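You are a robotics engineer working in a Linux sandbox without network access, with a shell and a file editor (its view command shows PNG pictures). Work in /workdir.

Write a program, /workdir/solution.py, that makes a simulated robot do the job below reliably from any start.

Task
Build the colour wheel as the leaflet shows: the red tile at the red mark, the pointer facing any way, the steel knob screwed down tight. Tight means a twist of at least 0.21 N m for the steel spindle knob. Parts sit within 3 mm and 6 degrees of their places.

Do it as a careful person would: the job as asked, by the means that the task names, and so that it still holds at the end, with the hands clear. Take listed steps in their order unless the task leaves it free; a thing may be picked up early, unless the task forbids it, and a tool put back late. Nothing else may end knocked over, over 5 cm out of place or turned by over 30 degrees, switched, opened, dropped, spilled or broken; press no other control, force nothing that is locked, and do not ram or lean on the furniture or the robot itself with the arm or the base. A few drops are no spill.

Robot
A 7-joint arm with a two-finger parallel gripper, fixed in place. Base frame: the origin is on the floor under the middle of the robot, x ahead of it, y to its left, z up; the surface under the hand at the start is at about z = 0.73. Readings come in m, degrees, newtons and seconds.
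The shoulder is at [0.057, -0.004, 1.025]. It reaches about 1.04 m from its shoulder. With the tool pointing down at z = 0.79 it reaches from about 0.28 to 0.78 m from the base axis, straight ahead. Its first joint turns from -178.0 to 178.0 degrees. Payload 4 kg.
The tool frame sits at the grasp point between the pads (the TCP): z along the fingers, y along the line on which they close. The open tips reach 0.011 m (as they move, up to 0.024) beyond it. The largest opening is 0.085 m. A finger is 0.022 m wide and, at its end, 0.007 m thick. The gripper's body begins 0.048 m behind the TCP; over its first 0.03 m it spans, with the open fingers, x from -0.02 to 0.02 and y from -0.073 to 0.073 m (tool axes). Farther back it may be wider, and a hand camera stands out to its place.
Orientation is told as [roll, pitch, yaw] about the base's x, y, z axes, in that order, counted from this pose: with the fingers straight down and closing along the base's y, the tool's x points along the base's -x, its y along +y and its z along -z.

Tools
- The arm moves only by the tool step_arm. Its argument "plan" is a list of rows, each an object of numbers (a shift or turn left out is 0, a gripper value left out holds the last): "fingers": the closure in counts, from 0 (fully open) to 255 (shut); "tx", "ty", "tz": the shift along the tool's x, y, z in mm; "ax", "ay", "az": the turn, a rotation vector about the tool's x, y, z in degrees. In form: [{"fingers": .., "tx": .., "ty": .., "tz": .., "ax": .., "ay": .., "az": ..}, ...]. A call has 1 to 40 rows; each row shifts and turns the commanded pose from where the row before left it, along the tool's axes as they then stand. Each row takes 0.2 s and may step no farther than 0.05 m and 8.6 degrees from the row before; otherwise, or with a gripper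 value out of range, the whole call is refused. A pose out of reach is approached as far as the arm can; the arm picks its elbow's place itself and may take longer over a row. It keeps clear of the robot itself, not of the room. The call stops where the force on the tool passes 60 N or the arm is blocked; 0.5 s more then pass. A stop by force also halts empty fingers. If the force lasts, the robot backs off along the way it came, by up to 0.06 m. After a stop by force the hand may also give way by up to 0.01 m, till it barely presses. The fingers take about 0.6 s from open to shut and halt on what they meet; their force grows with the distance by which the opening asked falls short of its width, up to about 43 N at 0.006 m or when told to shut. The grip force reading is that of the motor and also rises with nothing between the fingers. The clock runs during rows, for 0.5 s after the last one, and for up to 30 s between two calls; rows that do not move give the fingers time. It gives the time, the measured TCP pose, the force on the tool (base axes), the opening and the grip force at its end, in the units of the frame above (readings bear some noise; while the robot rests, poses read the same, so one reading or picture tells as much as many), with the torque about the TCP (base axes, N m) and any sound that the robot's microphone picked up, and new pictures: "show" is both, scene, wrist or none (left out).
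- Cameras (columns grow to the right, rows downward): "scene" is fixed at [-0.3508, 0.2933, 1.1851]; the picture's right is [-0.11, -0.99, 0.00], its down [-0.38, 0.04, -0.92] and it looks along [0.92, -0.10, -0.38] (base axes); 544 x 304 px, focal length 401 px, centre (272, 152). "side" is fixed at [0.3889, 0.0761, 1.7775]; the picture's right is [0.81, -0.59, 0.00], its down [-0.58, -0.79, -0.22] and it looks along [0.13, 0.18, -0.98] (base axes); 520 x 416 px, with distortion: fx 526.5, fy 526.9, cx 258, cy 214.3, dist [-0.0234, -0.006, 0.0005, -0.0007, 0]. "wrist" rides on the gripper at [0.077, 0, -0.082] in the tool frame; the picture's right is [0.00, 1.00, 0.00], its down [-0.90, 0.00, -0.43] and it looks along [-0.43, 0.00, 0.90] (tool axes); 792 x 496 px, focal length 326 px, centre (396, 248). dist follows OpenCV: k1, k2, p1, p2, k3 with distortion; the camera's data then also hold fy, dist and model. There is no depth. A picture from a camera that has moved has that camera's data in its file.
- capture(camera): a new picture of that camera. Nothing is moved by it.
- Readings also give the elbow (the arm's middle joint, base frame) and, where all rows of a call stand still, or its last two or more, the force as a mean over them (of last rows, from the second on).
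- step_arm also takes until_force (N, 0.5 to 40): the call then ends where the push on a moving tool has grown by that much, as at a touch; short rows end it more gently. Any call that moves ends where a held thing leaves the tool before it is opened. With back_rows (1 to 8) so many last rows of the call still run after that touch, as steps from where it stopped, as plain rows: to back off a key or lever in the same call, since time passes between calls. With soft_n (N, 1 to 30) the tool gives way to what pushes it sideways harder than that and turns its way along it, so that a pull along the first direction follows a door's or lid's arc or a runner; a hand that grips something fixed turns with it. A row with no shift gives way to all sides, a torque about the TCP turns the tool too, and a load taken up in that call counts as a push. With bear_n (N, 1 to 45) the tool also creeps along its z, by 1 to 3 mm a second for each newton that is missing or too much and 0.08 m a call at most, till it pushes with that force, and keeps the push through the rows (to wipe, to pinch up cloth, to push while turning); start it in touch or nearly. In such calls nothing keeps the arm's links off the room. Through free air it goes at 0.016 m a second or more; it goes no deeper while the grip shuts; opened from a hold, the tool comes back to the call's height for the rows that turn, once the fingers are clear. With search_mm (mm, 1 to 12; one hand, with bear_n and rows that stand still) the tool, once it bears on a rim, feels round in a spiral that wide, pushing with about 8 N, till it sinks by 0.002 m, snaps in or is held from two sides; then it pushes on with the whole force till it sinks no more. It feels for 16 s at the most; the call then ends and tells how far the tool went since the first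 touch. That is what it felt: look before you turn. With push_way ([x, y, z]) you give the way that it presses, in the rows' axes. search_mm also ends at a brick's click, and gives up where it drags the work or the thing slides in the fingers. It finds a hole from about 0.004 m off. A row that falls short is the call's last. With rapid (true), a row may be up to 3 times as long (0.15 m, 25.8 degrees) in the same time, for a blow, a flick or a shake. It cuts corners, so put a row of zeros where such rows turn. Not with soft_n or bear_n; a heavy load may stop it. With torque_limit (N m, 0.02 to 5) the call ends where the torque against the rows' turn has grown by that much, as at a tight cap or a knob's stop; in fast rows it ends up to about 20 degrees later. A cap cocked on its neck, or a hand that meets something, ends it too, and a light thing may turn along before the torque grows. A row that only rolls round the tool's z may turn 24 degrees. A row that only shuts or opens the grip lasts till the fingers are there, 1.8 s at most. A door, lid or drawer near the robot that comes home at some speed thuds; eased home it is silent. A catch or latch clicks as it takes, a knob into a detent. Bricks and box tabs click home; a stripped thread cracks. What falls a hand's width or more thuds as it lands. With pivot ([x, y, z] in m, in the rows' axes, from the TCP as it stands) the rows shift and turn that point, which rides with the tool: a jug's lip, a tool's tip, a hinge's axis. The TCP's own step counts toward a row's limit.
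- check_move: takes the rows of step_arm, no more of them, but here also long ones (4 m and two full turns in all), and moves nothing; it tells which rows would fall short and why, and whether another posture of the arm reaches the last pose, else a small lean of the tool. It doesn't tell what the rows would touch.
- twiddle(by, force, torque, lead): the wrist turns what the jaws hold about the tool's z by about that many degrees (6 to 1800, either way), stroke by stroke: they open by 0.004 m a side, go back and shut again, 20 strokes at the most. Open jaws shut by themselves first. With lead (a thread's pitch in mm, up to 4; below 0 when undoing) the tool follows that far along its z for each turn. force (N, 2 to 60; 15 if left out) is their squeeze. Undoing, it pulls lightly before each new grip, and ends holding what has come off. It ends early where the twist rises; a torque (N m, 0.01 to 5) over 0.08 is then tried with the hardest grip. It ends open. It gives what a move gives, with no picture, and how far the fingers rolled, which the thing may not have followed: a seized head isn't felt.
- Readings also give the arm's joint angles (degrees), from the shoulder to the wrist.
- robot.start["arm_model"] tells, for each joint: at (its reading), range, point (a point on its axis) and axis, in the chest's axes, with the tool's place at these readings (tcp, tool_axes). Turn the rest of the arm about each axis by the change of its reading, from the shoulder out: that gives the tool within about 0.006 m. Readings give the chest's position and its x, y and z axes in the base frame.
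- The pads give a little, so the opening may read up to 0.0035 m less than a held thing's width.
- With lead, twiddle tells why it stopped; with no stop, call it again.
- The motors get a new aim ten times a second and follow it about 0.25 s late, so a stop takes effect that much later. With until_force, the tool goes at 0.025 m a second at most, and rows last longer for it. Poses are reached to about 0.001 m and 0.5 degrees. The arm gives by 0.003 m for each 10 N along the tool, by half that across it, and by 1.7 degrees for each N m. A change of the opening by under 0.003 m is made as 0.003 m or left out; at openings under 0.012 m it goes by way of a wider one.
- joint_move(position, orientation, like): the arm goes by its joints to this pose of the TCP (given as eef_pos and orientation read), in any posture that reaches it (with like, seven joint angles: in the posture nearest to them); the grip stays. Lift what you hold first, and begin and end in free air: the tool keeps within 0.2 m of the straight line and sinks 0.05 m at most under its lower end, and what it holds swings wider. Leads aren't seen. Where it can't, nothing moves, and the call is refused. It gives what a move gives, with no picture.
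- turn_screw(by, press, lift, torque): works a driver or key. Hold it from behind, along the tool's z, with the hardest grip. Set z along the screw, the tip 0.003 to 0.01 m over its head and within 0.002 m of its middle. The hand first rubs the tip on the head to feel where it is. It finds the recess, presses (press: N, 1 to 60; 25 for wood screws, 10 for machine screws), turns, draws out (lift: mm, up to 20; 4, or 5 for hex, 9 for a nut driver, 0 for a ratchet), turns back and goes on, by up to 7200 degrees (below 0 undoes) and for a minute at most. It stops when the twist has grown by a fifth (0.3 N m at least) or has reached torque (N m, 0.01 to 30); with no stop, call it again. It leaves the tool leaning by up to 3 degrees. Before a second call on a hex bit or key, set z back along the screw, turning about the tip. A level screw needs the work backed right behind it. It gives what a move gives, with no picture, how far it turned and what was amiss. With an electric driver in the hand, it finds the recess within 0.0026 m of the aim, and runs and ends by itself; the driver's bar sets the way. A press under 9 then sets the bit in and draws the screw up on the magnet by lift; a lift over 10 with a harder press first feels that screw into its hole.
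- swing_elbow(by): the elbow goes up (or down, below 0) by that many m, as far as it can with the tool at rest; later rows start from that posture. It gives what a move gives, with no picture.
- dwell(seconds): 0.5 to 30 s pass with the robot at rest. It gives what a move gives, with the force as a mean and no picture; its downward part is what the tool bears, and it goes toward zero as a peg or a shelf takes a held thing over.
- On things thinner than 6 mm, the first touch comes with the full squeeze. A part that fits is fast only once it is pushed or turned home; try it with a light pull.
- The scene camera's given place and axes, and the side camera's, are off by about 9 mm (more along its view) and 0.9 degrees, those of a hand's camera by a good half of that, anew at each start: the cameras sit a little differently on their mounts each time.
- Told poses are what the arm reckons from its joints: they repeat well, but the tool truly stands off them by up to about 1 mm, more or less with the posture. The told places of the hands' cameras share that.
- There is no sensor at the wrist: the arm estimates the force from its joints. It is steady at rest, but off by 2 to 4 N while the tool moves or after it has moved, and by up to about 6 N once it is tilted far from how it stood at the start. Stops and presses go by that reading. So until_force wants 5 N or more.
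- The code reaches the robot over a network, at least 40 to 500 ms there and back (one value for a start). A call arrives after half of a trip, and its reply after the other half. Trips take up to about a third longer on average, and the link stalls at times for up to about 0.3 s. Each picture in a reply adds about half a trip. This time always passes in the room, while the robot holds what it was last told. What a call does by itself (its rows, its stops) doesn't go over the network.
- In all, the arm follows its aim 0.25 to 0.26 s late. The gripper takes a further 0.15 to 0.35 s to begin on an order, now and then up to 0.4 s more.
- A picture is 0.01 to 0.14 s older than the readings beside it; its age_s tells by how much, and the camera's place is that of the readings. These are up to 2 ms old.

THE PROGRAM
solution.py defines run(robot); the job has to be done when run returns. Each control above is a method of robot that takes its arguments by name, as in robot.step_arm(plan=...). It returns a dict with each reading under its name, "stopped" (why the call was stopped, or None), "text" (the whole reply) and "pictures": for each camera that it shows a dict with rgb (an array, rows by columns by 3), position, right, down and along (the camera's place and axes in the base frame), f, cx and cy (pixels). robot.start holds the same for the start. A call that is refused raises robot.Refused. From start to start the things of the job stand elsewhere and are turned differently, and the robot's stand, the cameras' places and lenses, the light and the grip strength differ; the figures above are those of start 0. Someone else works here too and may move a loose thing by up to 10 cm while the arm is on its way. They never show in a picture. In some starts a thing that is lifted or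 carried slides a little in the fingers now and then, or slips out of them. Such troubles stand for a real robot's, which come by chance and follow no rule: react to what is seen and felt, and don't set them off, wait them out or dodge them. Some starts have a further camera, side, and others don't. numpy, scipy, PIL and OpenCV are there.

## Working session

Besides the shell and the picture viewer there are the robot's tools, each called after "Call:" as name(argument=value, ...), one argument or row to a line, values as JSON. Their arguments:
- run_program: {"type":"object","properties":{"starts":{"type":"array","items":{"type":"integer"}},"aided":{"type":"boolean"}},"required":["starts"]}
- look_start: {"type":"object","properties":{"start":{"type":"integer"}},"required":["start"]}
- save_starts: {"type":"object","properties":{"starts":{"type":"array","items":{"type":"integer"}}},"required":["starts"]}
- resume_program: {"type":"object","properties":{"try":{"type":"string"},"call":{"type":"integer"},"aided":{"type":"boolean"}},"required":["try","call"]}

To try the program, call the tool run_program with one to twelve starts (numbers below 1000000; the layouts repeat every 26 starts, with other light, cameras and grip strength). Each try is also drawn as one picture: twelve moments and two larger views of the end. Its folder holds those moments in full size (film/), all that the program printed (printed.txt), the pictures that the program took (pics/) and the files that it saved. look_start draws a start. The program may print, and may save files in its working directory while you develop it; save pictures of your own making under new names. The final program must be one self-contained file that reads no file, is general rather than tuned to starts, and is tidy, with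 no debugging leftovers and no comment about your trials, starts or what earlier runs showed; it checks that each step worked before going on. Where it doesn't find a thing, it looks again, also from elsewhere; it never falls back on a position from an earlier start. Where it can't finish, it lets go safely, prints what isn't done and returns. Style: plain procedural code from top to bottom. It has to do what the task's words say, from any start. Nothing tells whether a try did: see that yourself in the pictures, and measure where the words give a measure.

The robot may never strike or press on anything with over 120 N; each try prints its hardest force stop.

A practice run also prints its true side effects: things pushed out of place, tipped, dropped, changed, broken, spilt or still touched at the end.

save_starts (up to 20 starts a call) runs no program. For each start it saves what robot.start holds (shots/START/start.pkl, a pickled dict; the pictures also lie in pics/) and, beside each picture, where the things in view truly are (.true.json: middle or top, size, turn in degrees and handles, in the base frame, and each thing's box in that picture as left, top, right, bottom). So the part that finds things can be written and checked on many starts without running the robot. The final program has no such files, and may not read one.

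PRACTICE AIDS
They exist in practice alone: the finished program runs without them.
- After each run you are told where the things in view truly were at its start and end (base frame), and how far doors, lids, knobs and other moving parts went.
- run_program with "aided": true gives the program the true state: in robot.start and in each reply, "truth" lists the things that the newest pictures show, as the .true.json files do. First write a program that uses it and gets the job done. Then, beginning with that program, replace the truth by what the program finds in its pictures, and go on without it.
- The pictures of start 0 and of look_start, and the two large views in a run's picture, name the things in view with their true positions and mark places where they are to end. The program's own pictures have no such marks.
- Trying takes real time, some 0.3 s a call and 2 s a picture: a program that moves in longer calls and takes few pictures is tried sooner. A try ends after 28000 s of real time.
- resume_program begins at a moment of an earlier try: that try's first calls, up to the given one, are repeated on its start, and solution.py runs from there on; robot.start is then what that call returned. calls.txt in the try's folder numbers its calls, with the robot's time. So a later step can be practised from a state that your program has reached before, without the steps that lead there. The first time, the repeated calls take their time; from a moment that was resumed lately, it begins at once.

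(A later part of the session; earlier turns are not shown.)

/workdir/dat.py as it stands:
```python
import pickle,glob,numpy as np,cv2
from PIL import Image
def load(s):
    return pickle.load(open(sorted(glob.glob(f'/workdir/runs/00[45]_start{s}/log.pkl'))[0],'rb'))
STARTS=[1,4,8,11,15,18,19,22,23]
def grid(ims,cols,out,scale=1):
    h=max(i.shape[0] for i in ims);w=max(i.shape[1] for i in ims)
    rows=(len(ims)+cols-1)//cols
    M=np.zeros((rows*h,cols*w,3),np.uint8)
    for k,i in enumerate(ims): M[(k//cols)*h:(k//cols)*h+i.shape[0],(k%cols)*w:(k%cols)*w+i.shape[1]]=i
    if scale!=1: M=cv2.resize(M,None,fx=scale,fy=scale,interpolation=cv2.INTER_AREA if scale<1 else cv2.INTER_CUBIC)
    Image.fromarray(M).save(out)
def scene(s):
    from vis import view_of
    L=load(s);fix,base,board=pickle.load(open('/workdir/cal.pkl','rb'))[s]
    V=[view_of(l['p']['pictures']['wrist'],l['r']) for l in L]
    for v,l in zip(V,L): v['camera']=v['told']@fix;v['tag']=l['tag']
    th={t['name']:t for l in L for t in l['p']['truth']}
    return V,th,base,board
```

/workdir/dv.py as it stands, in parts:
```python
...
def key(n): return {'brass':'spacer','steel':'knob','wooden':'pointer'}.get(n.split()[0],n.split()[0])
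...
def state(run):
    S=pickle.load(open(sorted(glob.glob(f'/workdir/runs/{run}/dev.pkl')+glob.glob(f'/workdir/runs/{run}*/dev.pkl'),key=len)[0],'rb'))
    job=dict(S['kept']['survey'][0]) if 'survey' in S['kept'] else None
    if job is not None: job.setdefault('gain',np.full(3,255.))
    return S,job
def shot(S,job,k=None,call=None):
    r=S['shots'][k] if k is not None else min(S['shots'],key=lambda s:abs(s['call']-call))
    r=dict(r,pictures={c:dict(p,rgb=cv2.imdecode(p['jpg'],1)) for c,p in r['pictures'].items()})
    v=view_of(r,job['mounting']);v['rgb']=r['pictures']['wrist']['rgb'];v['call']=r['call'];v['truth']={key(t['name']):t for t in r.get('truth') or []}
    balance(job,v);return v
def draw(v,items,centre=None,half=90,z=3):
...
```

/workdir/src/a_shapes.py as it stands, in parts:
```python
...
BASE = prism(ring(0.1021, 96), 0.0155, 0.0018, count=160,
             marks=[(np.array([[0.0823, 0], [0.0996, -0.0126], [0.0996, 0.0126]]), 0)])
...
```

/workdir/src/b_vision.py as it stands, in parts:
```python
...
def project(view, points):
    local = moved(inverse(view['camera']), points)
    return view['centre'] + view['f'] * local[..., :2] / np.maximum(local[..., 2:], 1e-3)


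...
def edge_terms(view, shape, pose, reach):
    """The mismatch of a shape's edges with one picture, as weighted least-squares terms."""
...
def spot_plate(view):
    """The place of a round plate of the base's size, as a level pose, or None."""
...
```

Call:
run_program(
  starts=[53,57,58,62,11,64,65,66,67,70,74,76],
  aided=true,
)

```text
start 53: the program ran to its end; ended at 1653 s after 469 calls; force stops 0; side effects: none; picture: runs/016_start53/film.png
truly, at the start (base frame, m): red wheel tile middle [0.466, 0.488, 0.747], turned 49.0 degrees; orange wheel tile middle [0.753, 0.202, 0.747], turned -138.0 degrees; yellow wheel tile middle [0.452, 0.354, 0.747], turned 47.0 degrees; green wheel tile middle [0.715, -0.016, 0.747], turned -47.0 degrees; teal wheel tile middle [0.813, 0.142, 0.747], turned 42.0 degrees; blue wheel tile middle [0.256, 0.358, 0.744], turned -123.0 degrees; purple wheel tile middle [0.772, 0.046, 0.747], turned 135.0 degrees; pink wheel tile middle [0.527, 0.428, 0.747], turned -138.0 degrees; black tone disc middle [0.378, 0.405, 0.745], turned 95.0 degrees; grey tone disc middle [0.673, -0.069, 0.744], turned 122.0 degrees; white tone disc middle [0.335, 0.221, 0.742], turned 107.0 degrees; brass spacer middle [0.624, 0.125, 0.747], turned -135.0 degrees; wooden pointer middle [0.475, 0.15, 0.75], turned -45.0 degrees; steel spindle knob middle [0.559, 0.045, 0.747], turned -152.0 degrees; colour wheel board middle [0.566, 0.241, 0.738], turned -45.0 degrees; colour wheel base middle [0.587, 0.262, 0.786], turned -45.0 degrees
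truly, at the end (base frame, m): red wheel tile middle [0.635, 0.31, 0.763], turned -45.0 degrees; orange wheel tile middle [0.655, 0.262, 0.763], turned -90.0 degrees; yellow wheel tile middle [0.635, 0.213, 0.763], turned -135.0 degrees; green wheel tile middle [0.587, 0.194, 0.763], turned -180.0 degrees; teal wheel tile middle [0.539, 0.213, 0.763], turned 135.0 degrees; blue wheel tile middle [0.519, 0.262, 0.763], turned 90.0 degrees; purple wheel tile middle [0.539, 0.31, 0.763], turned 45.0 degrees; pink wheel tile middle [0.586, 0.33, 0.763], turned 0.0 degrees; black tone disc middle [0.587, 0.262, 0.761], turned -147.0 degrees; grey tone disc middle [0.586, 0.261, 0.773], turned -89.0 degrees; white tone disc middle [0.586, 0.262, 0.785], turned 11.0 degrees; brass spacer middle [0.586, 0.262, 0.799], turned 138.0 degrees; wooden pointer middle [0.586, 0.262, 0.811], turned 44.0 degrees; steel spindle knob middle [0.587, 0.262, 0.824], turned -118.0 degrees; colour wheel base middle [0.587, 0.262, 0.786], turned -45.0 degrees; colour wheel board middle [0.566, 0.241, 0.738], turned -45.0 degrees
The colour wheel is built and the knob is tight.

start 57: the program ran to its end; ended at 1717 s after 473 calls; force stops 0; side effects: none; picture: runs/016_start57/film.png
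truly, at the start (base frame, m): red wheel tile middle [0.361, 0.523, 0.747], turned 49.0 degrees; orange wheel tile middle [0.647, 0.237, 0.747], turned -138.0 degrees; yellow wheel tile middle [0.343, 0.409, 0.747], turned 73.0 degrees; green wheel tile middle [0.573, 0.004, 0.747], turned 165.0 degrees; teal wheel tile middle [0.716, 0.158, 0.747], turned 137.0 degrees; blue wheel tile middle [0.184, 0.325, 0.747], turned 86.0 degrees; purple wheel tile middle [0.644, 0.127, 0.747], turned 132.0 degrees; pink wheel tile middle [0.45, 0.491, 0.747], turned -162.0 degrees; black tone disc middle [0.26, 0.243, 0.745], turned 162.0 degrees; grey tone disc middle [0.437, 0.082, 0.745], turned 17.0 degrees; white tone disc middle [0.349, 0.14, 0.743], turned 21.0 degrees; brass spacer middle [0.638, 0.048, 0.747], turned 95.0 degrees; wooden pointer middle [0.369, 0.185, 0.75], turned -45.0 degrees; steel spindle knob middle [0.494, 0.121, 0.747], turned 97.0 degrees; colour wheel base middle [0.481, 0.297, 0.786], turned -45.0 degrees; colour wheel board middle [0.46, 0.276, 0.738], turned -45.0 degrees
truly, at the end (base frame, m): red wheel tile middle [0.529, 0.345, 0.763], turned -45.0 degrees; orange wheel tile middle [0.549, 0.297, 0.763], turned -90.0 degrees; yellow wheel tile middle [0.529, 0.248, 0.763], turned -135.0 degrees; green wheel tile middle [0.48, 0.229, 0.763], turned 179.0 degrees; teal wheel tile middle [0.433, 0.249, 0.763], turned 135.0 degrees; blue wheel tile middle [0.412, 0.297, 0.763], turned 90.0 degrees; purple wheel tile middle [0.433, 0.345, 0.763], turned 45.0 degrees; pink wheel tile middle [0.48, 0.365, 0.763], turned 1.0 degrees; black tone disc middle [0.481, 0.296, 0.761], turned -34.0 degrees; grey tone disc middle [0.48, 0.297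, 0.773], turned -170.0 degrees; white tone disc middle [0.481, 0.297, 0.785], turned -8.0 degrees; brass spacer middle [0.481, 0.297, 0.799], turned 58.0 degrees; wooden pointer middle [0.481, 0.296, 0.811], turned 105.0 degrees; steel spindle knob middle [0.481, 0.297, 0.824], turned 92.0 degrees; colour wheel base middle [0.481, 0.297, 0.786], turned -45.0 degrees; colour wheel board middle [0.46, 0.276, 0.738], turned -45.0 degrees
The colour wheel is built and the knob is tight.

start 58: the program ran to its end; ended at 1778 s after 480 calls; force stops 0; side effects: none; picture: runs/016_start58/film.png
truly, at the start (base frame, m): red wheel tile middle [0.396, 0.488, 0.747], turned 49.0 degrees; orange wheel tile middle [0.703, 0.223, 0.747], turned 147.0 degrees; yellow wheel tile middle [0.337, 0.306, 0.747], turned -61.0 degrees; green wheel tile middle [0.53, -0.016, 0.747], turned 40.0 degrees; teal wheel tile middle [0.746, 0.114, 0.747], turned -62.0 degrees; blue wheel tile middle [0.196, 0.352, 0.747], turned -64.0 degrees; purple wheel tile middle [0.657, 0.055, 0.747], turned -5.0 degrees; pink wheel tile middle [0.456, 0.428, 0.747], turned -138.0 degrees; black tone disc middle [0.359, 0.399, 0.745], turned -21.0 degrees; grey tone disc middle [0.587, 0.111, 0.745], turned 102.0 degrees; white tone disc middle [0.272, 0.216, 0.743], turned 103.0 degrees; brass spacer middle [0.8, 0.188, 0.738], turned 156.0 degrees; wooden pointer middle [0.404, 0.15, 0.75], turned -45.0 degrees; steel spindle knob middle [0.504, 0.06, 0.747], turned 179.0 degrees; folded yellow t-shirt middle [0.336, 0.697, 0.761], turned -44.0 degrees; colour wheel base middle [0.516, 0.262, 0.786], turned -45.0 degrees
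truly, at the end (base frame, m): red wheel tile middle [0.565, 0.31, 0.763], turned -45.0 degrees; orange wheel tile middle [0.584, 0.262, 0.763], turned -90.0 degrees; yellow wheel tile middle [0.564, 0.214, 0.763], turned -135.0 degrees; green wheel tile middle [0.517, 0.194, 0.763], turned 180.0 degrees; teal wheel tile middle [0.468, 0.213, 0.763], turned 135.0 degrees; blue wheel tile middle [0.449, 0.261, 0.763], turned 90.0 degrees; purple wheel tile middle [0.468, 0.31, 0.763], turned 44.0 degrees; pink wheel tile middle [0.516, 0.33, 0.763], turned 0.0 degrees; black tone disc middle [0.516, 0.261, 0.761], turned 107.0 degrees; grey tone disc middle [0.516, 0.261, 0.773], turned -150.0 degrees; white tone disc middle [0.516, 0.261, 0.785], turned 133.0 degrees; brass spacer middle [0.516, 0.262, 0.799], turned 85.0 degrees; wooden pointer middle [0.516, 0.262, 0.811], turned -16.0 degrees; steel spindle knob middle [0.516, 0.262, 0.824], turned -175.0 degrees; colour wheel base middle [0.516, 0.262, 0.786], turned -45.0 degrees; colour wheel board middle [0.495, 0.241, 0.738], turned -45.0 degrees
The colour wheel is built and the knob is tight.

start 62: the program ran to its end; ended at 1732 s after 484 calls; force stops 0; side effects: none; picture: runs/016_start62/film.png
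truly, at the start (base frame, m): red wheel tile middle [0.488, 0.558, 0.747], turned 31.0 degrees; orange wheel tile middle [0.725, 0.244, 0.747], turned 153.0 degrees; yellow wheel tile middle [0.418, 0.381, 0.747], turned 34.0 degrees; green wheel tile middle [0.665, 0.064, 0.747], turned -131.0 degrees; teal wheel tile middle [0.874, 0.221, 0.747], turned -15.0 degrees; blue wheel tile middle [0.312, 0.43, 0.747], turned 47.0 degrees; purple wheel tile middle [0.781, 0.102, 0.745], turned -58.0 degrees; pink wheel tile middle [0.527, 0.499, 0.747], turned -138.0 degrees; black tone disc middle [0.392, 0.485, 0.745], turned -45.0 degrees; grey tone disc middle [0.649, 0.173, 0.745], turned -9.0 degrees; white tone disc middle [0.352, 0.334, 0.745], turned -41.0 degrees; brass spacer middle [0.813, 0.297, 0.747], turned -2.0 degrees; wooden pointer middle [0.475, 0.221, 0.75], turned -45.0 degrees; steel spindle knob middle [0.566, 0.163, 0.747], turned 48.0 degrees
truly, at the end (base frame, m): red wheel tile middle [0.635, 0.381, 0.763], turned -45.0 degrees; orange wheel tile middle [0.654, 0.333, 0.763], turned -90.0 degrees; yellow wheel tile middle [0.635, 0.285, 0.763], turned -135.0 degrees; green wheel tile middle [0.587, 0.265, 0.763], turned 180.0 degrees; teal wheel tile middle [0.539, 0.285, 0.763], turned 135.0 degrees; blue wheel tile middle [0.519, 0.333, 0.763], turned 90.0 degrees; purple wheel tile middle [0.539, 0.381, 0.763], turned 45.0 degrees; pink wheel tile middle [0.587, 0.4, 0.763], turned 0.0 degrees; black tone disc middle [0.587, 0.333, 0.761], turned 168.0 degrees; grey tone disc middle [0.586, 0.333, 0.773], turned -170.0 degrees; white tone disc middle [0.586, 0.333, 0.785], turned 151.0 degrees; brass spacer middle [0.587, 0.332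, 0.799], turned 114.0 degrees; wooden pointer middle [0.587, 0.332, 0.811], turned -15.0 degrees; steel spindle knob middle [0.587, 0.333, 0.824], turned 33.0 degrees; colour wheel base middle [0.587, 0.333, 0.786], turned -45.0 degrees; colour wheel board middle [0.566, 0.311, 0.738], turned -45.0 degrees
The colour wheel is built and the knob is tight.

start 11: the program ran to its end; ended at 1732 s after 485 calls; force stops 0; side effects: none; picture: runs/016_start11/film.png
truly, at the start (base frame, m): red wheel tile middle [0.372, 0.612, 0.747], turned -52.0 degrees; orange wheel tile middle [0.684, 0.332, 0.747], turned -49.0 degrees; yellow wheel tile middle [0.29, 0.44, 0.747], turned -123.0 degrees; green wheel tile middle [0.586, 0.093, 0.747], turned -12.0 degrees; teal wheel tile middle [0.773, 0.242, 0.746], turned 35.0 degrees; blue wheel tile middle [0.16, 0.426, 0.747], turned 32.0 degrees; purple wheel tile middle [0.633, 0.173, 0.747], turned 49.0 degrees; pink wheel tile middle [0.421, 0.534, 0.747], turned -138.0 degrees; black tone disc middle [0.204, 0.513, 0.743], turned 40.0 degrees; grey tone disc middle [0.554, 0.199, 0.745], turned -123.0 degrees; white tone disc middle [0.286, 0.524, 0.745], turned -66.0 degrees; brass spacer middle [0.236, 0.307, 0.738], turned 136.0 degrees; wooden pointer middle [0.369, 0.256, 0.75], turned -45.0 degrees; steel spindle knob middle [0.434, 0.176, 0.747], turned 14.0 degrees; colour wheel board middle [0.459, 0.347, 0.738], turned -45.0 degrees; colour wheel base middle [0.481, 0.368, 0.786], turned -45.0 degrees
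truly, at the end (base frame, m): red wheel tile middle [0.529, 0.416, 0.763], turned -45.0 degrees; orange wheel tile middle [0.549, 0.368, 0.763], turned -90.0 degrees; yellow wheel tile middle [0.529, 0.32, 0.763], turned -135.0 degrees; green wheel tile middle [0.481, 0.3, 0.763], turned -180.0 degrees; teal wheel tile middle [0.432, 0.32, 0.763], turned 135.0 degrees; blue wheel tile middle [0.413, 0.368, 0.763], turned 90.0 degrees; purple wheel tile middle [0.433, 0.416, 0.763], turned 45.0 degrees; pink wheel tile middle [0.481, 0.436, 0.763], turned 0.0 degrees; black tone disc middle [0.481, 0.368, 0.761], turned 92.0 degrees; grey tone disc middle [0.48, 0.368, 0.773], turned -77.0 degrees; white tone disc middle [0.48, 0.368, 0.785], turned -40.0 degrees; brass spacer middle [0.481, 0.368, 0.799], turned -91.0 degrees; wooden pointer middle [0.326, 0.215, 0.734], turned -37.0 degrees; steel spindle knob middle [0.434, 0.176, 0.747], turned 14.0 degrees; colour wheel board middle [0.46, 0.347, 0.738], turned -45.0 degrees; colour wheel base middle [0.481, 0.368, 0.786], turned -45.0 degrees
The pointer part has slipped out of the fingers.
Not done: pointer, knob.

start 64: the program ran to its end; ended at 1659 s after 469 calls; force stops 0; side effects: none; picture: runs/016_start64/film.png
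truly, at the start (base frame, m): red wheel tile middle [0.391, 0.598, 0.747], turned 125.0 degrees; orange wheel tile middle [0.753, 0.343, 0.747], turned -138.0 degrees; yellow wheel tile middle [0.392, 0.482, 0.747], turned -164.0 degrees; green wheel tile middle [0.615, 0.135, 0.747], turned 134.0 degrees; teal wheel tile middle [0.798, 0.276, 0.747], turned -24.0 degrees; blue wheel tile middle [0.303, 0.539, 0.745], turned 147.0 degrees; purple wheel tile middle [0.74, 0.179, 0.747], turned -90.0 degrees; pink wheel tile middle [0.527, 0.569, 0.747], turned -138.0 degrees; black tone disc middle [0.297, 0.402, 0.743], turned -153.0 degrees; grey tone disc middle [0.638, 0.229, 0.745], turned -112.0 degrees; white tone disc middle [0.431, 0.265, 0.742], turned 107.0 degrees; brass spacer middle [0.859, 0.325, 0.747], turned -118.0 degrees; wooden pointer middle [0.475, 0.292, 0.75], turned -45.0 degrees; steel spindle knob middle [0.531, 0.186, 0.747], turned -150.0 degrees
truly, at the end (base frame, m): red wheel tile middle [0.635, 0.452, 0.763], turned -45.0 degrees; orange wheel tile middle [0.654, 0.404, 0.763], turned -90.0 degrees; yellow wheel tile middle [0.635, 0.355, 0.763], turned -135.0 degrees; green wheel tile middle [0.587, 0.335, 0.763], turned 180.0 degrees; teal wheel tile middle [0.539, 0.355, 0.763], turned 135.0 degrees; blue wheel tile middle [0.519, 0.403, 0.763], turned 90.0 degrees; purple wheel tile middle [0.539, 0.452, 0.763], turned 45.0 degrees; pink wheel tile middle [0.586, 0.472, 0.763], turned -1.0 degrees; black tone disc middle [0.587, 0.404, 0.761], turned -68.0 degrees; grey tone disc middle [0.587, 0.403, 0.773], turned -30.0 degrees; white tone disc middle [0.586, 0.404, 0.785], turned -114.0 degrees; brass spacer middle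 [0.587, 0.404, 0.799], turned -96.0 degrees; wooden pointer middle [0.587, 0.404, 0.811], turned 164.0 degrees; steel spindle knob middle [0.587, 0.403, 0.824], turned -176.0 degrees; colour wheel base middle [0.587, 0.403, 0.786], turned -45.0 degrees; colour wheel board middle [0.566, 0.382, 0.738], turned -45.0 degrees
The colour wheel is built and the knob is tight.

start 65: the program ran to its end; ended at 255 s after 65 calls; force stops 0; side effects: none; picture: runs/016_start65/film.png
truly, at the start (base frame, m): red wheel tile middle [0.38, 0.53, 0.747], turned 10.0 degrees; orange wheel tile middle [0.631, 0.21, 0.747], turned 16.0 degrees; yellow wheel tile middle [0.346, 0.389, 0.747], turned 47.0 degrees; green wheel tile middle [0.523, -0.024, 0.747], turned -99.0 degrees; teal wheel tile middle [0.737, 0.162, 0.747], turned 33.0 degrees; blue wheel tile middle [0.159, 0.346, 0.747], turned -127.0 degrees; purple wheel tile middle [0.596, 0.032, 0.747], turned 103.0 degrees; pink wheel tile middle [0.457, 0.492, 0.747], turned -119.0 degrees; black tone disc middle [0.235, 0.405, 0.745], turned -68.0 degrees; grey tone disc middle [0.498, 0.069, 0.745], turned 15.0 degrees; white tone disc middle [0.293, 0.325, 0.745], turned 148.0 degrees; brass spacer middle [0.456, 0.011, 0.738], turned 133.0 degrees; wooden pointer middle [0.369, 0.185, 0.75], turned -45.0 degrees; steel spindle knob middle [0.449, 0.103, 0.747], turned -45.0 degrees; colour wheel board middle [0.46, 0.276, 0.738], turned -45.0 degrees; colour wheel base middle [0.481, 0.297, 0.786], turned -45.0 degrees
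truly, at the end (base frame, m): red wheel tile middle [0.38, 0.53, 0.747], turned 10.0 degrees; orange wheel tile middle [0.631, 0.21, 0.747], turned 16.0 degrees; yellow wheel tile middle [0.346, 0.389, 0.747], turned 47.0 degrees; green wheel tile middle [0.523, -0.024, 0.747], turned -99.0 degrees; teal wheel tile middle [0.737, 0.162, 0.747], turned 33.0 degrees; blue wheel tile middle [0.159, 0.346, 0.747], turned -127.0 degrees; purple wheel tile middle [0.596, 0.032, 0.747], turned 103.0 degrees; pink wheel tile middle [0.457, 0.492, 0.747], turned -119.0 degrees; black tone disc middle [0.235, 0.405, 0.745], turned -68.0 degrees; grey tone disc middle [0.498, 0.069, 0.745], turned 15.0 degrees; white tone disc middle [0.293, 0.325, 0.745], turned 148.0 degrees; brass spacer middle [0.456, 0.011, 0.738], turned 133.0 degrees; wooden pointer middle [0.369, 0.185, 0.75], turned -45.0 degrees; steel spindle knob middle [0.449, 0.103, 0.747], turned -45.0 degrees; gift candle middle [0.954, 0.403, 0.748], turned -45.0 degrees; gift candle tin middle [0.891, 0.34, 0.752], turned -45.0 degrees
CRASH

start 66: the program ran to its end; ended at 1656 s after 477 calls; force stops 0; side effects: none; picture: runs/016_start66/film.png
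truly, at the start (base frame, m): red wheel tile middle [0.494, 0.469, 0.747], turned 8.0 degrees; orange wheel tile middle [0.791, 0.153, 0.747], turned 62.0 degrees; yellow wheel tile middle [0.488, 0.318, 0.747], turned 47.0 degrees; green wheel tile middle [0.694, -0.103, 0.747], turned 23.0 degrees; teal wheel tile middle [0.911, 0.13, 0.747], turned 124.0 degrees; blue wheel tile middle [0.301, 0.31, 0.747], turned -11.0 degrees; purple wheel tile middle [0.783, 0.001, 0.747], turned -34.0 degrees; pink wheel tile middle [0.565, 0.425, 0.747], turned -135.0 degrees; black tone disc middle [0.421, 0.36, 0.745], turned 126.0 degrees; grey tone disc middle [0.744, 0.088, 0.745], turned 134.0 degrees; white tone disc middle [0.421, 0.202, 0.745], turned -98.0 degrees; brass spacer middle [0.578, -0.04, 0.738], turned 132.0 degrees; wooden pointer middle [0.511, 0.115, 0.75], turned -45.0 degrees; steel spindle knob middle [0.59, 0.032, 0.747], turned -45.0 degrees; colour wheel board middle [0.601, 0.205, 0.738], turned -45.0 degrees
truly, at the end (base frame, m): red wheel tile middle [0.671, 0.274, 0.763], turned -44.0 degrees; orange wheel tile middle [0.69, 0.226, 0.763], turned -90.0 degrees; yellow wheel tile middle [0.67, 0.178, 0.763], turned -135.0 degrees; green wheel tile middle [0.622, 0.158, 0.763], turned -180.0 degrees; teal wheel tile middle [0.574, 0.178, 0.763], turned 135.0 degrees; blue wheel tile middle [0.555, 0.227, 0.763], turned 90.0 degrees; purple wheel tile middle [0.574, 0.274, 0.763], turned 45.0 degrees; pink wheel tile middle [0.622, 0.294, 0.763], turned 0.0 degrees; black tone disc middle [0.622, 0.226, 0.761], turned -64.0 degrees; grey tone disc middle [0.623, 0.226, 0.773], turned -16.0 degrees; white tone disc middle [0.623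, 0.226, 0.785], turned 157.0 degrees; brass spacer middle [0.622, 0.226, 0.799], turned 149.0 degrees; wooden pointer middle [0.623, 0.226, 0.811], turned -75.0 degrees; steel spindle knob middle [0.622, 0.226, 0.824], turned -24.0 degrees; colour wheel base middle [0.622, 0.226, 0.786], turned -45.0 degrees; colour wheel board middle [0.601, 0.205, 0.738], turned -45.0 degrees
The colour wheel is built and the knob is tight.

start 67: the program ran to its end; ended at 1639 s after 471 calls; force stops 0; side effects: none; picture: runs/016_start67/film.png
truly, at the start (base frame, m): red wheel tile middle [0.431, 0.523, 0.747], turned 49.0 degrees; orange wheel tile middle [0.741, 0.263, 0.747], turned 85.0 degrees; yellow wheel tile middle [0.388, 0.363, 0.747], turned -19.0 degrees; green wheel tile middle [0.641, -0.012, 0.747], turned -108.0 degrees; teal wheel tile middle [0.854, 0.173, 0.744], turned 81.0 degrees; blue wheel tile middle [0.295, 0.292, 0.747], turned 96.0 degrees; purple wheel tile middle [0.716, 0.111, 0.747], turned -154.0 degrees; pink wheel tile middle [0.476, 0.436, 0.747], turned 127.0 degrees; black tone disc middle [0.341, 0.477, 0.745], turned -162.0 degrees; grey tone disc middle [0.631, 0.162, 0.745], turned 56.0 degrees; white tone disc middle [0.375, 0.182, 0.742], turned -96.0 degrees; brass spacer middle [0.545, 0.043, 0.747], turned -4.0 degrees; wooden pointer middle [0.44, 0.185, 0.75], turned -45.0 degrees; steel spindle knob middle [0.507, 0.106, 0.747], turned 151.0 degrees; colour wheel board middle [0.53, 0.276, 0.738], turned -45.0 degrees; colour wheel base middle [0.551, 0.297, 0.786], turned -45.0 degrees
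truly, at the end (base frame, m): red wheel tile middle [0.6, 0.345, 0.763], turned -45.0 degrees; orange wheel tile middle [0.62, 0.297, 0.763], turned -90.0 degrees; yellow wheel tile middle [0.6, 0.249, 0.763], turned -135.0 degrees; green wheel tile middle [0.551, 0.229, 0.763], turned 180.0 degrees; teal wheel tile middle [0.503, 0.249, 0.763], turned 135.0 degrees; blue wheel tile middle [0.484, 0.297, 0.763], turned 90.0 degrees; purple wheel tile middle [0.504, 0.345, 0.763], turned 45.0 degrees; pink wheel tile middle [0.552, 0.365, 0.763], turned 0.0 degrees; black tone disc middle [0.552, 0.297, 0.761], turned -44.0 degrees; grey tone disc middle [0.552, 0.297, 0.773], turned 170.0 degrees; white tone disc middle [0.552, 0.297, 0.785], turned -107.0 degrees; brass spacer middle [0.552, 0.297, 0.799], turned -7.0 degrees; wooden pointer middle [0.551, 0.297, 0.811], turned 134.0 degrees; steel spindle knob middle [0.551, 0.297, 0.824], turned -178.0 degrees; colour wheel base middle [0.551, 0.297, 0.786], turned -45.0 degrees; colour wheel board middle [0.53, 0.276, 0.738], turned -45.0 degrees
The colour wheel is built and the knob is tight.

start 70: the program ran to its end; ended at 1808 s after 474 calls; force stops 0; side effects: none; picture: runs/016_start70/film.png
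truly, at the start (base frame, m): red wheel tile middle [0.427, 0.437, 0.747], turned -136.0 degrees; orange wheel tile middle [0.718, 0.166, 0.747], turned -138.0 degrees; yellow wheel tile middle [0.417, 0.318, 0.747], turned 47.0 degrees; green wheel tile middle [0.647, -0.096, 0.746], turned 86.0 degrees; teal wheel tile middle [0.778, 0.106, 0.747], turned 42.0 degrees; blue wheel tile middle [0.251, 0.236, 0.745], turned -47.0 degrees; purple wheel tile middle [0.704, 0.032, 0.747], turned 49.0 degrees; pink wheel tile middle [0.491, 0.393, 0.747], turned -138.0 degrees; black tone disc middle [0.34, 0.395, 0.745], turned 24.0 degrees; grey tone disc middle [0.585, 0.023, 0.745], turned 149.0 degrees; white tone disc middle [0.312, 0.175, 0.743], turned -166.0 degrees; brass spacer middle [0.461, 0.022, 0.738], turned 147.0 degrees; wooden pointer middle [0.44, 0.115, 0.75], turned -45.0 degrees; steel spindle knob middle [0.525, 0.001, 0.747], turned 61.0 degrees; colour wheel board middle [0.53, 0.205, 0.738], turned -45.0 degrees; colour wheel base middle [0.551, 0.226, 0.786], turned -45.0 degrees
truly, at the end (base frame, m): red wheel tile middle [0.6, 0.275, 0.763], turned -45.0 degrees; orange wheel tile middle [0.619, 0.227, 0.763], turned -90.0 degrees; yellow wheel tile middle [0.6, 0.179, 0.763], turned -135.0 degrees; green wheel tile middle [0.552, 0.159, 0.763], turned -179.0 degrees; teal wheel tile middle [0.504, 0.178, 0.763], turned 135.0 degrees; blue wheel tile middle [0.484, 0.227, 0.763], turned 91.0 degrees; purple wheel tile middle [0.504, 0.275, 0.763], turned 45.0 degrees; pink wheel tile middle [0.551, 0.294, 0.763], turned 1.0 degrees; black tone disc middle [0.551, 0.227, 0.761], turned -160.0 degrees; grey tone disc middle [0.552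, 0.226, 0.773], turned -62.0 degrees; white tone disc middle [0.552, 0.226, 0.785], turned -58.0 degrees; brass spacer middle [0.552, 0.226, 0.799], turned 2.0 degrees; wooden pointer middle [0.552, 0.227, 0.811], turned 76.0 degrees; steel spindle knob middle [0.552, 0.227, 0.824], turned 37.0 degrees; colour wheel base middle [0.552, 0.227, 0.786], turned -45.0 degrees; colour wheel board middle [0.53, 0.205, 0.738], turned -45.0 degrees
The colour wheel is built and the knob is tight.

start 74: the program ran to its end; ended at 1890 s after 496 calls; force stops 0; side effects: none; picture: runs/016_start74/film.png
truly, at the start (base frame, m): red wheel tile middle [0.37, 0.624, 0.747], turned -138.0 degrees; orange wheel tile middle [0.715, 0.379, 0.747], turned -28.0 degrees; yellow wheel tile middle [0.382, 0.495, 0.747], turned 47.0 degrees; green wheel tile middle [0.587, 0.074, 0.747], turned -11.0 degrees; teal wheel tile middle [0.742, 0.283, 0.747], turned 42.0 degrees; blue wheel tile middle [0.215, 0.449, 0.747], turned 69.0 degrees; purple wheel tile middle [0.649, 0.2, 0.747], turned -79.0 degrees; pink wheel tile middle [0.456, 0.554, 0.747], turned 27.0 degrees; black tone disc middle [0.319, 0.424, 0.745], turned -87.0 degrees; grey tone disc middle [0.616, 0.304, 0.745], turned -57.0 degrees; white tone disc middle [0.46, 0.662, 0.744], turned -132.0 degrees; brass spacer middle [0.442, 0.197, 0.747], turned 83.0 degrees; wooden pointer middle [0.404, 0.291, 0.75], turned -45.0 degrees; steel spindle knob middle [0.484, 0.209, 0.747], turned -45.0 degrees; colour wheel base middle [0.516, 0.403, 0.786], turned -45.0 degrees; colour wheel board middle [0.495, 0.382, 0.738], turned -45.0 degrees
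truly, at the end (base frame, m): red wheel tile middle [0.564, 0.452, 0.763], turned -45.0 degrees; orange wheel tile middle [0.584, 0.403, 0.763], turned -90.0 degrees; yellow wheel tile middle [0.564, 0.355, 0.763], turned -135.0 degrees; green wheel tile middle [0.516, 0.335, 0.763], turned 180.0 degrees; teal wheel tile middle [0.468, 0.355, 0.763], turned 135.0 degrees; blue wheel tile middle [0.448, 0.404, 0.763], turned 90.0 degrees; purple wheel tile middle [0.468, 0.451, 0.763], turned 45.0 degrees; pink wheel tile middle [0.516, 0.471, 0.763], turned 0.0 degrees; black tone disc middle [0.516, 0.404, 0.761], turned 160.0 degrees; grey tone disc middle [0.516, 0.403, 0.773], turned 160.0 degrees; white tone disc middle [0.517, 0.404, 0.785], turned 106.0 degrees; brass spacer middle [0.516, 0.404, 0.799], turned -27.0 degrees; wooden pointer middle [0.516, 0.404, 0.811], turned -75.0 degrees; steel spindle knob middle [0.516, 0.403, 0.824], turned 64.0 degrees; colour wheel base middle [0.516, 0.403, 0.786], turned -45.0 degrees; colour wheel board middle [0.495, 0.382, 0.738], turned -45.0 degrees
The colour wheel is built and the knob is tight.

start 76: the program ran to its end; ended at 1721 s after 520 calls; force stops 0; side effects: none; picture: runs/016_start76/film.png
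truly, at the start (base frame, m): red wheel tile middle [0.502, 0.523, 0.747], turned 49.0 degrees; orange wheel tile middle [0.788, 0.237, 0.747], turned -138.0 degrees; yellow wheel tile middle [0.488, 0.389, 0.747], turned 47.0 degrees; green wheel tile middle [0.664, 0.017, 0.747], turned -128.0 degrees; teal wheel tile middle [0.913, 0.185, 0.747], turned 104.0 degrees; blue wheel tile middle [0.334, 0.409, 0.747], turned 58.0 degrees; purple wheel tile middle [0.807, 0.087, 0.747], turned -56.0 degrees; pink wheel tile middle [0.561, 0.476, 0.747], turned 9.0 degrees; black tone disc middle [0.428, 0.449, 0.745], turned -45.0 degrees; grey tone disc middle [0.749, 0.138, 0.745], turned 140.0 degrees; white tone disc middle [0.423, 0.282, 0.745], turned -152.0 degrees; brass spacer middle [0.525, 0.1, 0.738], turned -72.0 degrees; wooden pointer middle [0.51, 0.185, 0.75], turned -45.0 degrees; steel spindle knob middle [0.59, 0.103, 0.747], turned -45.0 degrees
truly, at the end (base frame, m): red wheel tile middle [0.67, 0.346, 0.763], turned -45.0 degrees; orange wheel tile middle [0.691, 0.298, 0.763], turned -90.0 degrees; yellow wheel tile middle [0.67, 0.25, 0.763], turned -135.0 degrees; green wheel tile middle [0.622, 0.23, 0.763], turned -180.0 degrees; teal wheel tile middle [0.574, 0.249, 0.763], turned 135.0 degrees; blue wheel tile middle [0.554, 0.298, 0.763], turned -90.0 degrees; purple wheel tile middle [0.574, 0.346, 0.763], turned 45.0 degrees; pink wheel tile middle [0.622, 0.365, 0.763], turned 0.0 degrees; black tone disc middle [0.622, 0.297, 0.761], turned 172.0 degrees; grey tone disc middle [0.622, 0.298, 0.773], turned -22.0 degrees; white tone disc middle [0.622, 0.297, 0.785], turned 26.0 degrees; brass spacer middle [0.622, 0.298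, 0.799], turned -71.0 degrees; wooden pointer middle [0.622, 0.297, 0.811], turned -46.0 degrees; steel spindle knob middle [0.622, 0.297, 0.824], turned -58.0 degrees; colour wheel base middle [0.622, 0.297, 0.786], turned -45.0 degrees; colour wheel board middle [0.601, 0.276, 0.738], turned -45.0 degrees
The blue part has slipped out of the fingers.
The pink part has slipped out of the fingers.
The colour wheel is built and the knob is tight.
```

```bash
cd /workdir; for d in runs/016*; do echo "== $d"; grep -v '^2' $d/dev.log | grep -v 'twiddle\|knob [-0-9]\|DONE' | cut -c1-190 | awk '{k=$0; sub(/^. \[[0-9]+\] */,"",k); if(k!=p) print; p=k}' | head -32; done
```

```text
== runs/016_start11
1 [139]  hold green 0.76 [ 0.1  0.2 -0.  -0.   0.  -0. ] 0.84 [ 0.1  0.2  0.3 -0.   1.5 -0. ] true ([-0.4, -0.1, 0.9], 0)
1 [297]  insert black True [ 0.1  0.1 57.1 -0.2  0.2  0.3] [-2.0, 2.1, -0.8]
1 [411]    text step_arm heard: thud | stopped in row 6: the held thing left the tool; the commanded pose is now the measured one
1 [424]  no grasp pointer
1 [485] cpu 108 pictures 117
== runs/016_start53
1 [146]  stays green [0.8  0.23 0.75 0.38 0.23] err [-0.4 -0.8 -0.4] tilt 0/0
1 [340]  hold white 0.75 [ 0.2  0.1  0.  -0.  -0.  -0. ] 0.85 [-0.4  0.1  0.6 -0.  -1.2 -0. ] true ([-0.3, -0.6, 0.4], 1)
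1 [469] cpu 86 pictures 108
== runs/016_start57
1 [139]  enter green True [ 0.5  1.  16.2  0.1  0.  -0.2] [-0.5, -0.2, 2.4]
1 [140]    text step_arm the tool went since the first touch: [-0.001, -0.0018, -0.0157] | stopped in row 3: it sank and bears again, or is held from two sides; the commanded pose is now the
1 [140] t: 435.9 eef_pos: [0.4867, 0.2289, 0.783] orientation: [-0.1, -18.3, 179.6] ft_force: [-0.2, 0.5, 1.5] mean force: [-0.86, 0.48, 5.6] wrist_torque: [-0.11, -0.19, -0.09] width: 0.043
1 [148]  stays green [0.73 0.21 0.66 0.33 0.21] err [ 0.7  0.2 -0.5] tilt 0/0
1 [255]  hold pink 0.51 [1. 0. 0. 0. 0. 0.] 0.85 [ 1.6 -0.1  0.1 -0.   1.3  0. ] true ([2.8, -0.6, -0.1], 1)
1 [259]  enter pink True [-0.4  0.  16.3 -0.4  0.3  0.2] [-0.8, 0.6, 2.1]
1 [260]    text step_arm the tool went since the first touch: [0.0003, 0.0007, -0.0155] | stopped in row 3: it sank and bears again, or is held from two sides; the commanded pose is now the 
1 [260] t: 808.1 eef_pos: [0.4895, 0.3654, 0.7832] orientation: [0.1, -19.1, -180.0] ft_force: [-0.6, 0.9, 1.2] mean force: [-1.04, -0.2, 5.02] wrist_torque: [-0.2, -0.16, 0.06] width: 0.043
1 [338]  seen white 0.55 err [-0.2  0.3  0.4] tilt 33/33 []
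1 [347]  hold white 0.73 [ 0.1  0.1  0.  -0.  -0.  -0. ] 0.8 [ 0.3  0.   0.  -0.  -1.  -0. ] true ([0.6, 0.3, 0.7], 1)
1 [473] cpu 97 pictures 108
== runs/016_start58
1 [228]  hold purple 0.66 [ 0.4 -0.2  0.   0.  -0.  -0. ] 0.73 [ 0.4 -0.2  0.1 -0.  -0.6  0. ] true ([-0.5, -1.5, 0.6], 0)
1 [353]  hold white 0.57 [ 1.1  0.4  0.  -0.  -0.  -0. ] 0.71 [ 0.5  0.2  0.7 -0.1 -2.5 -0. ] true ([-0.0, -1.0, 0.8], 3)
1 [414]  insert pointer True [ 0.4 -0.   5.8  0.3  0.1 -0.2] [1.0, 1.3, -1.6]
1 [480] cpu 93 pictures 109
== runs/016_start62
1 [111]  hold yellow 0.76 [ 0.6  0.2  0.   0.  -0.   0. ] 0.9 [ 0.4  0.1  0.5 -0.  -0.7 -0. ] true ([0.4, 0.4, 0.3], 0)
1 [140]  hold green 0.71 [-0.2  0.1 -0.  -0.   0.   0.1] 0.84 [-0.4  0.2  0.7 -0.   1.8 -0. ] true ([-0.6, 0.7, 0.7], 0)
1 [234]  enter purple True [-0.   0.2  8.  -0.1  0.5 -0.5] [-2.4, -3.0, -0.1]
1 [484] cpu 73 pictures 110
== runs/016_start64
1 [403]  hold pointer 0.65 [-0.5 -0.1  0.  -0.  -0.  -0. ] 0.8 [-0.8  0.   0.6  0.  -0.5  0. ] true ([-0.6, -0.4, 0.7], 0)
1 [469] cpu 118 pictures 109
== runs/016_start65
1 [27]  unseen red 0.28
1 [27]  unseen orange 0.24
1 [27]  unseen yellow 0.16
1 [27]  unseen green 0.14
1 [27]  unseen teal 0
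1 [27]  unseen blue 0
1 [27]  unseen purple 0
1 [27]  unseen pink 0
1 [27]  unseen black 0.18
1 [27]  unseen grey 0.28
1 [27]  unseen white 0.11
1 [27]  seen spacer 0.4 err [515.1 607.   -4.2] tilt 90/90 []
1 [27]  unseen red 0.28
1 [27]  unseen orange 0.24
1 [27]  unseen yellow 0.16
1 [27]  unseen green 0.14
1 [27]  unseen teal 0
1 [27]  unseen blue 0
1 [27]  unseen purple 0
1 [27]  unseen pink 0
1 [27]  unseen black 0.18
1 [27]  unseen grey 0.28
1 [27]  unseen white 0.11
1 [47]  seen red 0.34 err [ 677.  -110.1   -1.1] tilt 0/0 []
1 [47]  renamed red orange [ 47.  42. 156. 180. 180. 180. 180. 180.]
1 [47]  unseen red 0.22
1 [65]  seen red 0.31 err [ 834.1 -264.1    8.8] tilt 14/0 []
0 [65] Traceback (most recent call last):
  File "solution.py", line 1487, in run
    _run(_Robot(robot))
    ~~~~^^^^^^^^^^^^^^^
  File "solution.py", line 1434, in run
== runs/016_start66
1 [33]  seen white 0.51 err [ 0.9  0.8 -0.2] tilt 0/0 []
1 [82]  enter orange True [ 0.1  1.1 16.1 -0.  -0.2 -0.2] [-0.4, 0.0, -0.2]
1 [83]    text step_arm the tool went since the first touch: [-0.0007, -0.0017, -0.0161] | stopped in row 3: it sank and bears again, or is held from two sides; the commanded pose is now the
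1 [83] t: 280.8 eef_pos: [0.6904, 0.2337, 0.7836] orientation: [-0.2, -18.4, -90.2] ft_force: [-1.2, 1.2, -0.3] mean force: [-0.88, 0.37, 2.09] wrist_torque: [-0.26, -0.09, 0.09] width: 0.04
1 [113]  enter yellow True [ 0.5 -0.  16.3  0.1 -0.2  0.1] [-0.7, 0.7, 0.0]
1 [114]    text step_arm the tool went since the first touch: [-0.0011, -0.0009, -0.0158] | stopped in row 3: it sank and bears again, or is held from two sides; the commanded pose is now th
1 [114] t: 379.0 eef_pos: [0.6661, 0.1738, 0.7837] orientation: [-0.2, -18.5, 44.6] ft_force: [0.8, 0.9, -0.9] mean force: [-0.31, 0.55, 2.42] wrist_torque: [0.07, 0.04, -0.04] width: 0.044 
1 [144]  enter green True [ 1.  -0.4 16.  -0.2 -0.1  0.1] [0.1, -0.2, -1.0]
1 [145]    text step_arm the tool went since the first touch: [-0.0022, -0.0006, -0.0159] | stopped in row 3: it sank and bears again, or is held from two sides; the commanded pose is now th
1 [145] t: 470.3 eef_pos: [0.6294, 0.1581, 0.7834] orientation: [-0.4, -18.0, -180.0] ft_force: [0.0, 0.6, -1.4] mean force: [-0.46, 0.36, 1.9] wrist_torque: [0.0, 0.21, 0.02] width: 0.044 f
1 [378]    text step_arm out of reach, approached as far as the arm can: row 14 (row 14: joint 6 at its end (1 is at the shoulder); short by 0.007 m and 3.0 degrees)
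1 [378]   rebase None [ -24.6 -134.4   12.3  -57.7   37.9   -6.9] [-0.8, -0.2, -0.9]
1 [378]   travel stopped out of reach
1 [379]    text step_arm out of reach, approached as far as the arm can: row 5 (row 5: joint 6 at its end (1 is at the shoulder); short by 0.011 m and 7.0 degrees)
1 [379]   rebase None [ -24.4 -123.6   11.   -52.1   34.7   -2.4] [-0.7, 0.6, -2.4]
1 [379]   travel stopped out of reach
1 [477] cpu 91 pictures 110
== runs/016_start67
1 [131]  hold green 0.75 [ 0.1  0.2  0.  -0.   0.   0. ] 0.84 [ 0.1  0.2  0.3 -0.   1.6  0. ] true ([0.2, 0.2, 0.9], 0)
1 [162]  hold teal 0.62 [ 0.3 -0.1  0.   0.  -0.  -0. ] 0.86 [ 0.   0.2  0.3  0.1 -0.7 -0. ] true ([-1.0, 0.2, 0.2], 1)
1 [221]  hold purple 0.69 [ 0.9 -0.3  0.  -0.  -0.  -0. ] 0.79 [ 0.7 -0.3  0.3  0.  -0.6  0. ] true ([0.3, 0.1, 1.1], 1)
1 [334]  seen white 0.54 err [-0.7  0.1  0.1] tilt 28/28 []
1 [344]  hold white 0.61 [ 0.1 -0.   0.  -0.  -0.   0. ] 0.79 [-0.6 -0.   0.8  0.  -2.3  0. ] true ([0.5, 0.4, 0.9], 2)
1 [403]  hold pointer 0.55 [ 0.2 -0.3  0.  -0.  -0.  -0. ] 0.67 [-0.4 -0.2  1.1 -0.   0.2  0.1] true ([0.4, -0.1, 1.7], 0)
1 [407]  insert pointer True [ 0.5  0.   6.4 -0.   0.1 -0.6] [0.7, -1.1, 0.4]
1 [470]  check yellow 0.43
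1 [471] cpu 92 pictures 108
== runs/016_start70
1 [108]  hold yellow 0.77 [ 0.4 -0.3  0.  -0.  -0.   0.1] 0.85 [ 0.1 -0.3  0.3 -0.  -0.3  0.1] true ([-1.1, 0.5, 0.5], 0)
1 [138]  hold green 0.71 [ 0.1  0.   0.  -0.  -0.   0. ] 0.78 [-0.4  0.1  0.4  0.  -0.1  0. ] true ([-0.5, 0.5, 1.0], 0)
1 [198]  hold blue 0.61 [ 0.4 -0.   0.  -0.  -0.   0. ] 0.79 [ 0.1  0.1  0.4 -0.  -0.9  0. ] true ([-0.6, 1.2, 1.2], 1)
1 [288]  hold black 0.69 [ 0.4  0.   0.   0.  -0.  -0. ] 0.81 [ 0.  -0.   0.7  0.  -0.2 -0. ] true ([0.4, 0.2, 0.3], 1)
1 [322]  insert grey True [ 0.5  0.2 45.7  0.3  0.1  0.2] [2.4, -0.5, 4.1]
1 [346]  hold white 0.6 [ 0.2  0.1  0.   0.   0.  -0. ] 0.71 [ 0.6 -0.   0.6  0.  -4.6 -0. ] true ([0.6, 0.4, 1.3], 1)
1 [381]  insert spacer True [ 0.2 -0.1 21.4  0.4 -0.   0.2] [2.5, -0.2, 0.8]
1 [411]  insert pointer True [-0.2  0.4  7.2  0.7  0.3  0.2] [1.2, -0.8, 3.3]
1 [474] cpu 96 pictures 111
== runs/016_start74
1 [157]  pre teal 0.07 [-0.  0.  0. -0.  0.  0.]
1 [180]  hold teal 0.78 [ 0.2  0.2  0.  -0.  -0.   0. ] 0.87 [ 0.3  0.2  0.  -0.  -0.7  0.1] true ([-0.9, 1.3, 0.2], 0)
1 [428]  insert pointer True [ 0.4  0.5  6.5 -0.1  0.2  0.2] [1.3, 1.9, 0.7]
1 [466]  stays knob [0.7  0.31 0.62 0.33 0.35] err [-0.3  1.4  0.6] tilt 0/0
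1 [496] cpu 90 pictures 113
== runs/016_start76
1 [112]  hold yellow 0.35 [-0.3 -0.3 -0.  -0.   0.   0. ] 0.91 [-0.2 -0.3 -1.3 -0.  -6.6  0.1] true ([0.5, 0.2, -1.0], 6)
1 [173]  hold teal 0.74 [-0.1 -0.2 -0.   0.  -0.   0. ] 0.82 [-0.1 -0.3 -0.7 -0.   0.4  0.1] true ([-0.4, -1.0, 1.1], 0)
1 [200]    text step_arm stopped in row 15: the held thing left the tool; the commanded pose is now the measured one
1 [281]    text step_arm stopped in row 4: the held thing left the tool; the commanded pose is now the measured one
1 [281]  lift stopped pink stopped in row 4: the held thing left the tool; the commanded pose is now the measured one
1 [365]  hold grey 0.68 [ 0.7 -0.   0.  -0.  -0.  -0. ] 0.78 [ 0.3 -0.   0.9 -0.  -0.8 -0. ] true ([0.2, -1.0, 1.0], 1)
1 [451]  hold pointer 0.7 [ 0.1 -0.2  0.   0.  -0.   0. ] 0.81 [-0.4 -0.1  0.8 -0.  -0.   0.2] true ([0.3, -0.5, 0.8], 0)
1 [519]  check yellow 0.41
1 [520] cpu 87 pictures 120
```

```bash
cd /workdir && grep -v route runs/016_start76/dev.log | sed -n '/\[19[0-9]\]\|\[2[0-3][0-9]\]/p' | cut -c1-160; cat t46.py; python - <<'E'
from dv import *
S,job=state('016_start76')
for s in S['shots']:
    if 180<s['call']<240:
        t=[t for t in s.get('truth') or [] if key(t['name'])=='blue'];print(s['call'],t and (t[0]['centre'],t[0]['yaw'],t[0]['tilt']))
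E
tail -22 runs/016_start65/dev.log | cut -c1-160
```

```text
2 [191]   rebase None [-1.5  3.6  1.1 -0.1  0.2 -0.3] [-1.4, -0.4, -1.0]
2 [192]  seen blue 0.93 err [-0.1 -0.6 -0.3] tilt 0/0 []
2 [192]  grasp blue cost 3.2+0.6 lean 18 w 44 hold [-0.   0.  21.7]
2 [195]  pre blue 0.88 [ 0.1  0.1  0.1  0.   0.  -0.1]
2 [196]   settle [-0.2  0.   0.1 -0.2  0.2 -0.2]
2 [198]  grip blue 0.0439 33.2 [0.6, 1.3, -0.6] [-0.1 -0.2 -0.2 -0.2  0.2 -0.2]
1 [200]    text step_arm stopped in row 15: the held thing left the tool; the commanded pose is now the measured one
2 [206]  seen blue 0.86 err [-0.5 -0.6 -0.3] tilt 0/180 []
2 [212]  seen blue 0.9 err [-0.1 -0.5 -0.4] tilt 0/180 []
2 [212]  base [(np.float64(0.7), np.float64(0.6)), (np.float64(0.78), np.float64(0.3))]
2 [212]  grasp blue cost 3.2+0.6 lean 18 w 44 hold [ 0.  -0.  21.7]
2 [215]  pre blue 0.86 [-0.   0.1 -0.1  0.   0.   0. ]
2 [216]   settle [-2.1  2.3 -0.5 -0.5  0.4 -0.5]
2 [217]   settle [ 0.1 -0.4 -0.  -0.5  0.4 -0.5]
2 [219]  grip blue 0.0439 33.2 [-0.1, 1.4, -0.9] [ 0.  -0.5  0.4 -0.2  0.3 -0.4]
2 [223]  hold blue 0.77 [ 0.8 -0.2  0.  -0.  -0.   0. ] 0.82 [ 1.  -0.3 -0.1 -0.  -0.5  0. ] true ([0.1, -0.8, 0.8], 179)
2 [223]  base blue [-0.1  0.2 -0.1] 0.46 drop 0
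2 [224]   settle [ 0.2 -1.1 -0.7 -0.3  0.6 -0.8]
2 [225]   settle [-0.4 -0.2  0.7 -0.3  0.6 -0.8]
2 [227]  enter blue False [ 0.4 -0.2  7.6 -0.3  0.6 -0.8] [-2.1, 0.1, 1.0]
2 [228]  insert blue False [ 0.6 -0.   0.3 -0.3  0.5 -0.7] [-0.9, -1.2, 1.5]
2 [236]  stays blue [0.83 0.3  0.48 0.5  0.28] err [-0.4 -1.4 -0.3] tilt 0/180
2 [236]  base [(np.float64(0.68), np.float64(0.3)), (np.float64(0.64), np.float64(0.1))]
1 [236] DONE blue 2 [0. 0. 0.]
from dv import *
r=sys.argv[1];n=sys.argv[2];S,job=state(r);ims=[]
for c in sys.argv[3:]:
    v=shot(S,job,call=int(c));t=v['truth'].get(n)
    ctr=np.array(t['centre']) if t else seat(job['base'],n)[:3,3]
    ims.append(draw(v,[],centre=ctr,half=55,z=3));print(v['call'],t and (t['centre'],t['tilt'],t['yaw']))
grid(ims,4,'v/a.png')
183 ([0.334, 0.409, 0.747], 58.0, 0)
186 ([0.334, 0.409, 0.747], 58.0, 0)
189 ([0.334, 0.409, 0.747], 58.0, 0)
192 ([0.334, 0.409, 0.747], 58.0, 0)
195 ([0.334, 0.409, 0.747], 58.0, 0)
203 ([0.458, 0.315, 0.747], 84.0, 180)
206 ([0.458, 0.315, 0.747], 84.0, 180)
209 ([0.458, 0.315, 0.747], 84.0, 180)
212 ([0.458, 0.315, 0.747], 84.0, 180)
215 ([0.458, 0.315, 0.747], 84.0, 180)
223 ([0.553, 0.295, 0.793], -90.0, 179)
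233 ([0.555, 0.298, 0.763], -90.0, 180)
236 ([0.555, 0.298, 0.763], -90.0, 180)
239 ([0.555, 0.298, 0.763], -90.0, 180)
    return all(name in job['done'] or install(job, name) for name in names)
  File "solution.py", line 1398, in <genexpr>
    return all(name in job['done'] or install(job, name) for name in names)
                                      ~~~~~~~^^^^^^^^^^^
  File "solution.py", line 1379, in install
    views = locate(job, name)
  File "solution.py", line 1054, in locate
    if identify(job, views, name, centre, (0.16, 0.16), 0.52 - 0.025 * attempt):
       ~~~~~~~~^^^^^^^^^^^^^^^^^^^^^^^^^^^^^^^^^^^^^^^^^^^^^^^^^^^^^^^^^^^^^^^^
  File "solution.py", line 995, in identify
    found = sightings(job, views, name, centre, half)
  File "solution.py", line 956, in sightings
    guesses += patches(job, views, name, centre, half)
               ~~~~~~~^^^^^^^^^^^^^^^^^^^^^^^^^^^^^^^^
  File "solution.py", line 496, in patches
    share = colour_share(views, masks, plane @ shift(UP * (level + face)), size, cell)
  File "solution.py", line 473, in colour_share
    return total[..., 0] / np.maximum(total[..., 1], 1)
           ~~~~~^^^^^^^^
TypeError: 'int' object is not subscriptable

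1 [65] cpu 103 pictures 32
```

```bash
cd /workdir && cat > t52.py <<'E'
from dv import *
S,job=state('016_start76');ims=[]
for c in (189,192,195,209,212,215,233,236):
    v=shot(S,job,call=c);t=v['truth']['blue']
    ims.append(draw(v,[],centre=np.array(t['centre']),half=80,z=2))
grid(ims,4,'v/a.png')
S,job=state('016_start65');print(job['base'],[s['call'] for s in S['shots']][:12])
ims=[]
for k in range(4):
    v=shot(S,job,k=k);im=v['rgb'].copy();p=spot_plate(v);print(v['call'],p is not None and p[:3,3],v['tool'][:3,3])
    if p is not None:
        t=edge_terms(v,dict(BASE,marks=[[],[]]),p,2);print(t['share'],t['support'].mean())
        for q in project(v,t['points']): cv2.circle(im,tuple(map(int,q)),1,(255,0,255),-1)
    ims.append(im)
grid(ims,2,'v/b.png')
E
python t52.py
```

```text
[[ 0.735 -0.678 -0.     1.082]
 [ 0.678  0.735 -0.     0.3  ]
 [ 0.     0.     1.     0.753]
 [ 0.     0.     0.     1.   ]] [2, 4, 6, 8, 10, 12, 14, 16, 18, 20, 23, 25]
2 False [0.62  0.151 1.025]
4 False [0.905 0.256 0.912]
6 False [0.924 0.289 0.924]
8 [1.275 0.603 0.743] [0.944 0.224 0.924]
1.0 0.4069441882667364
```

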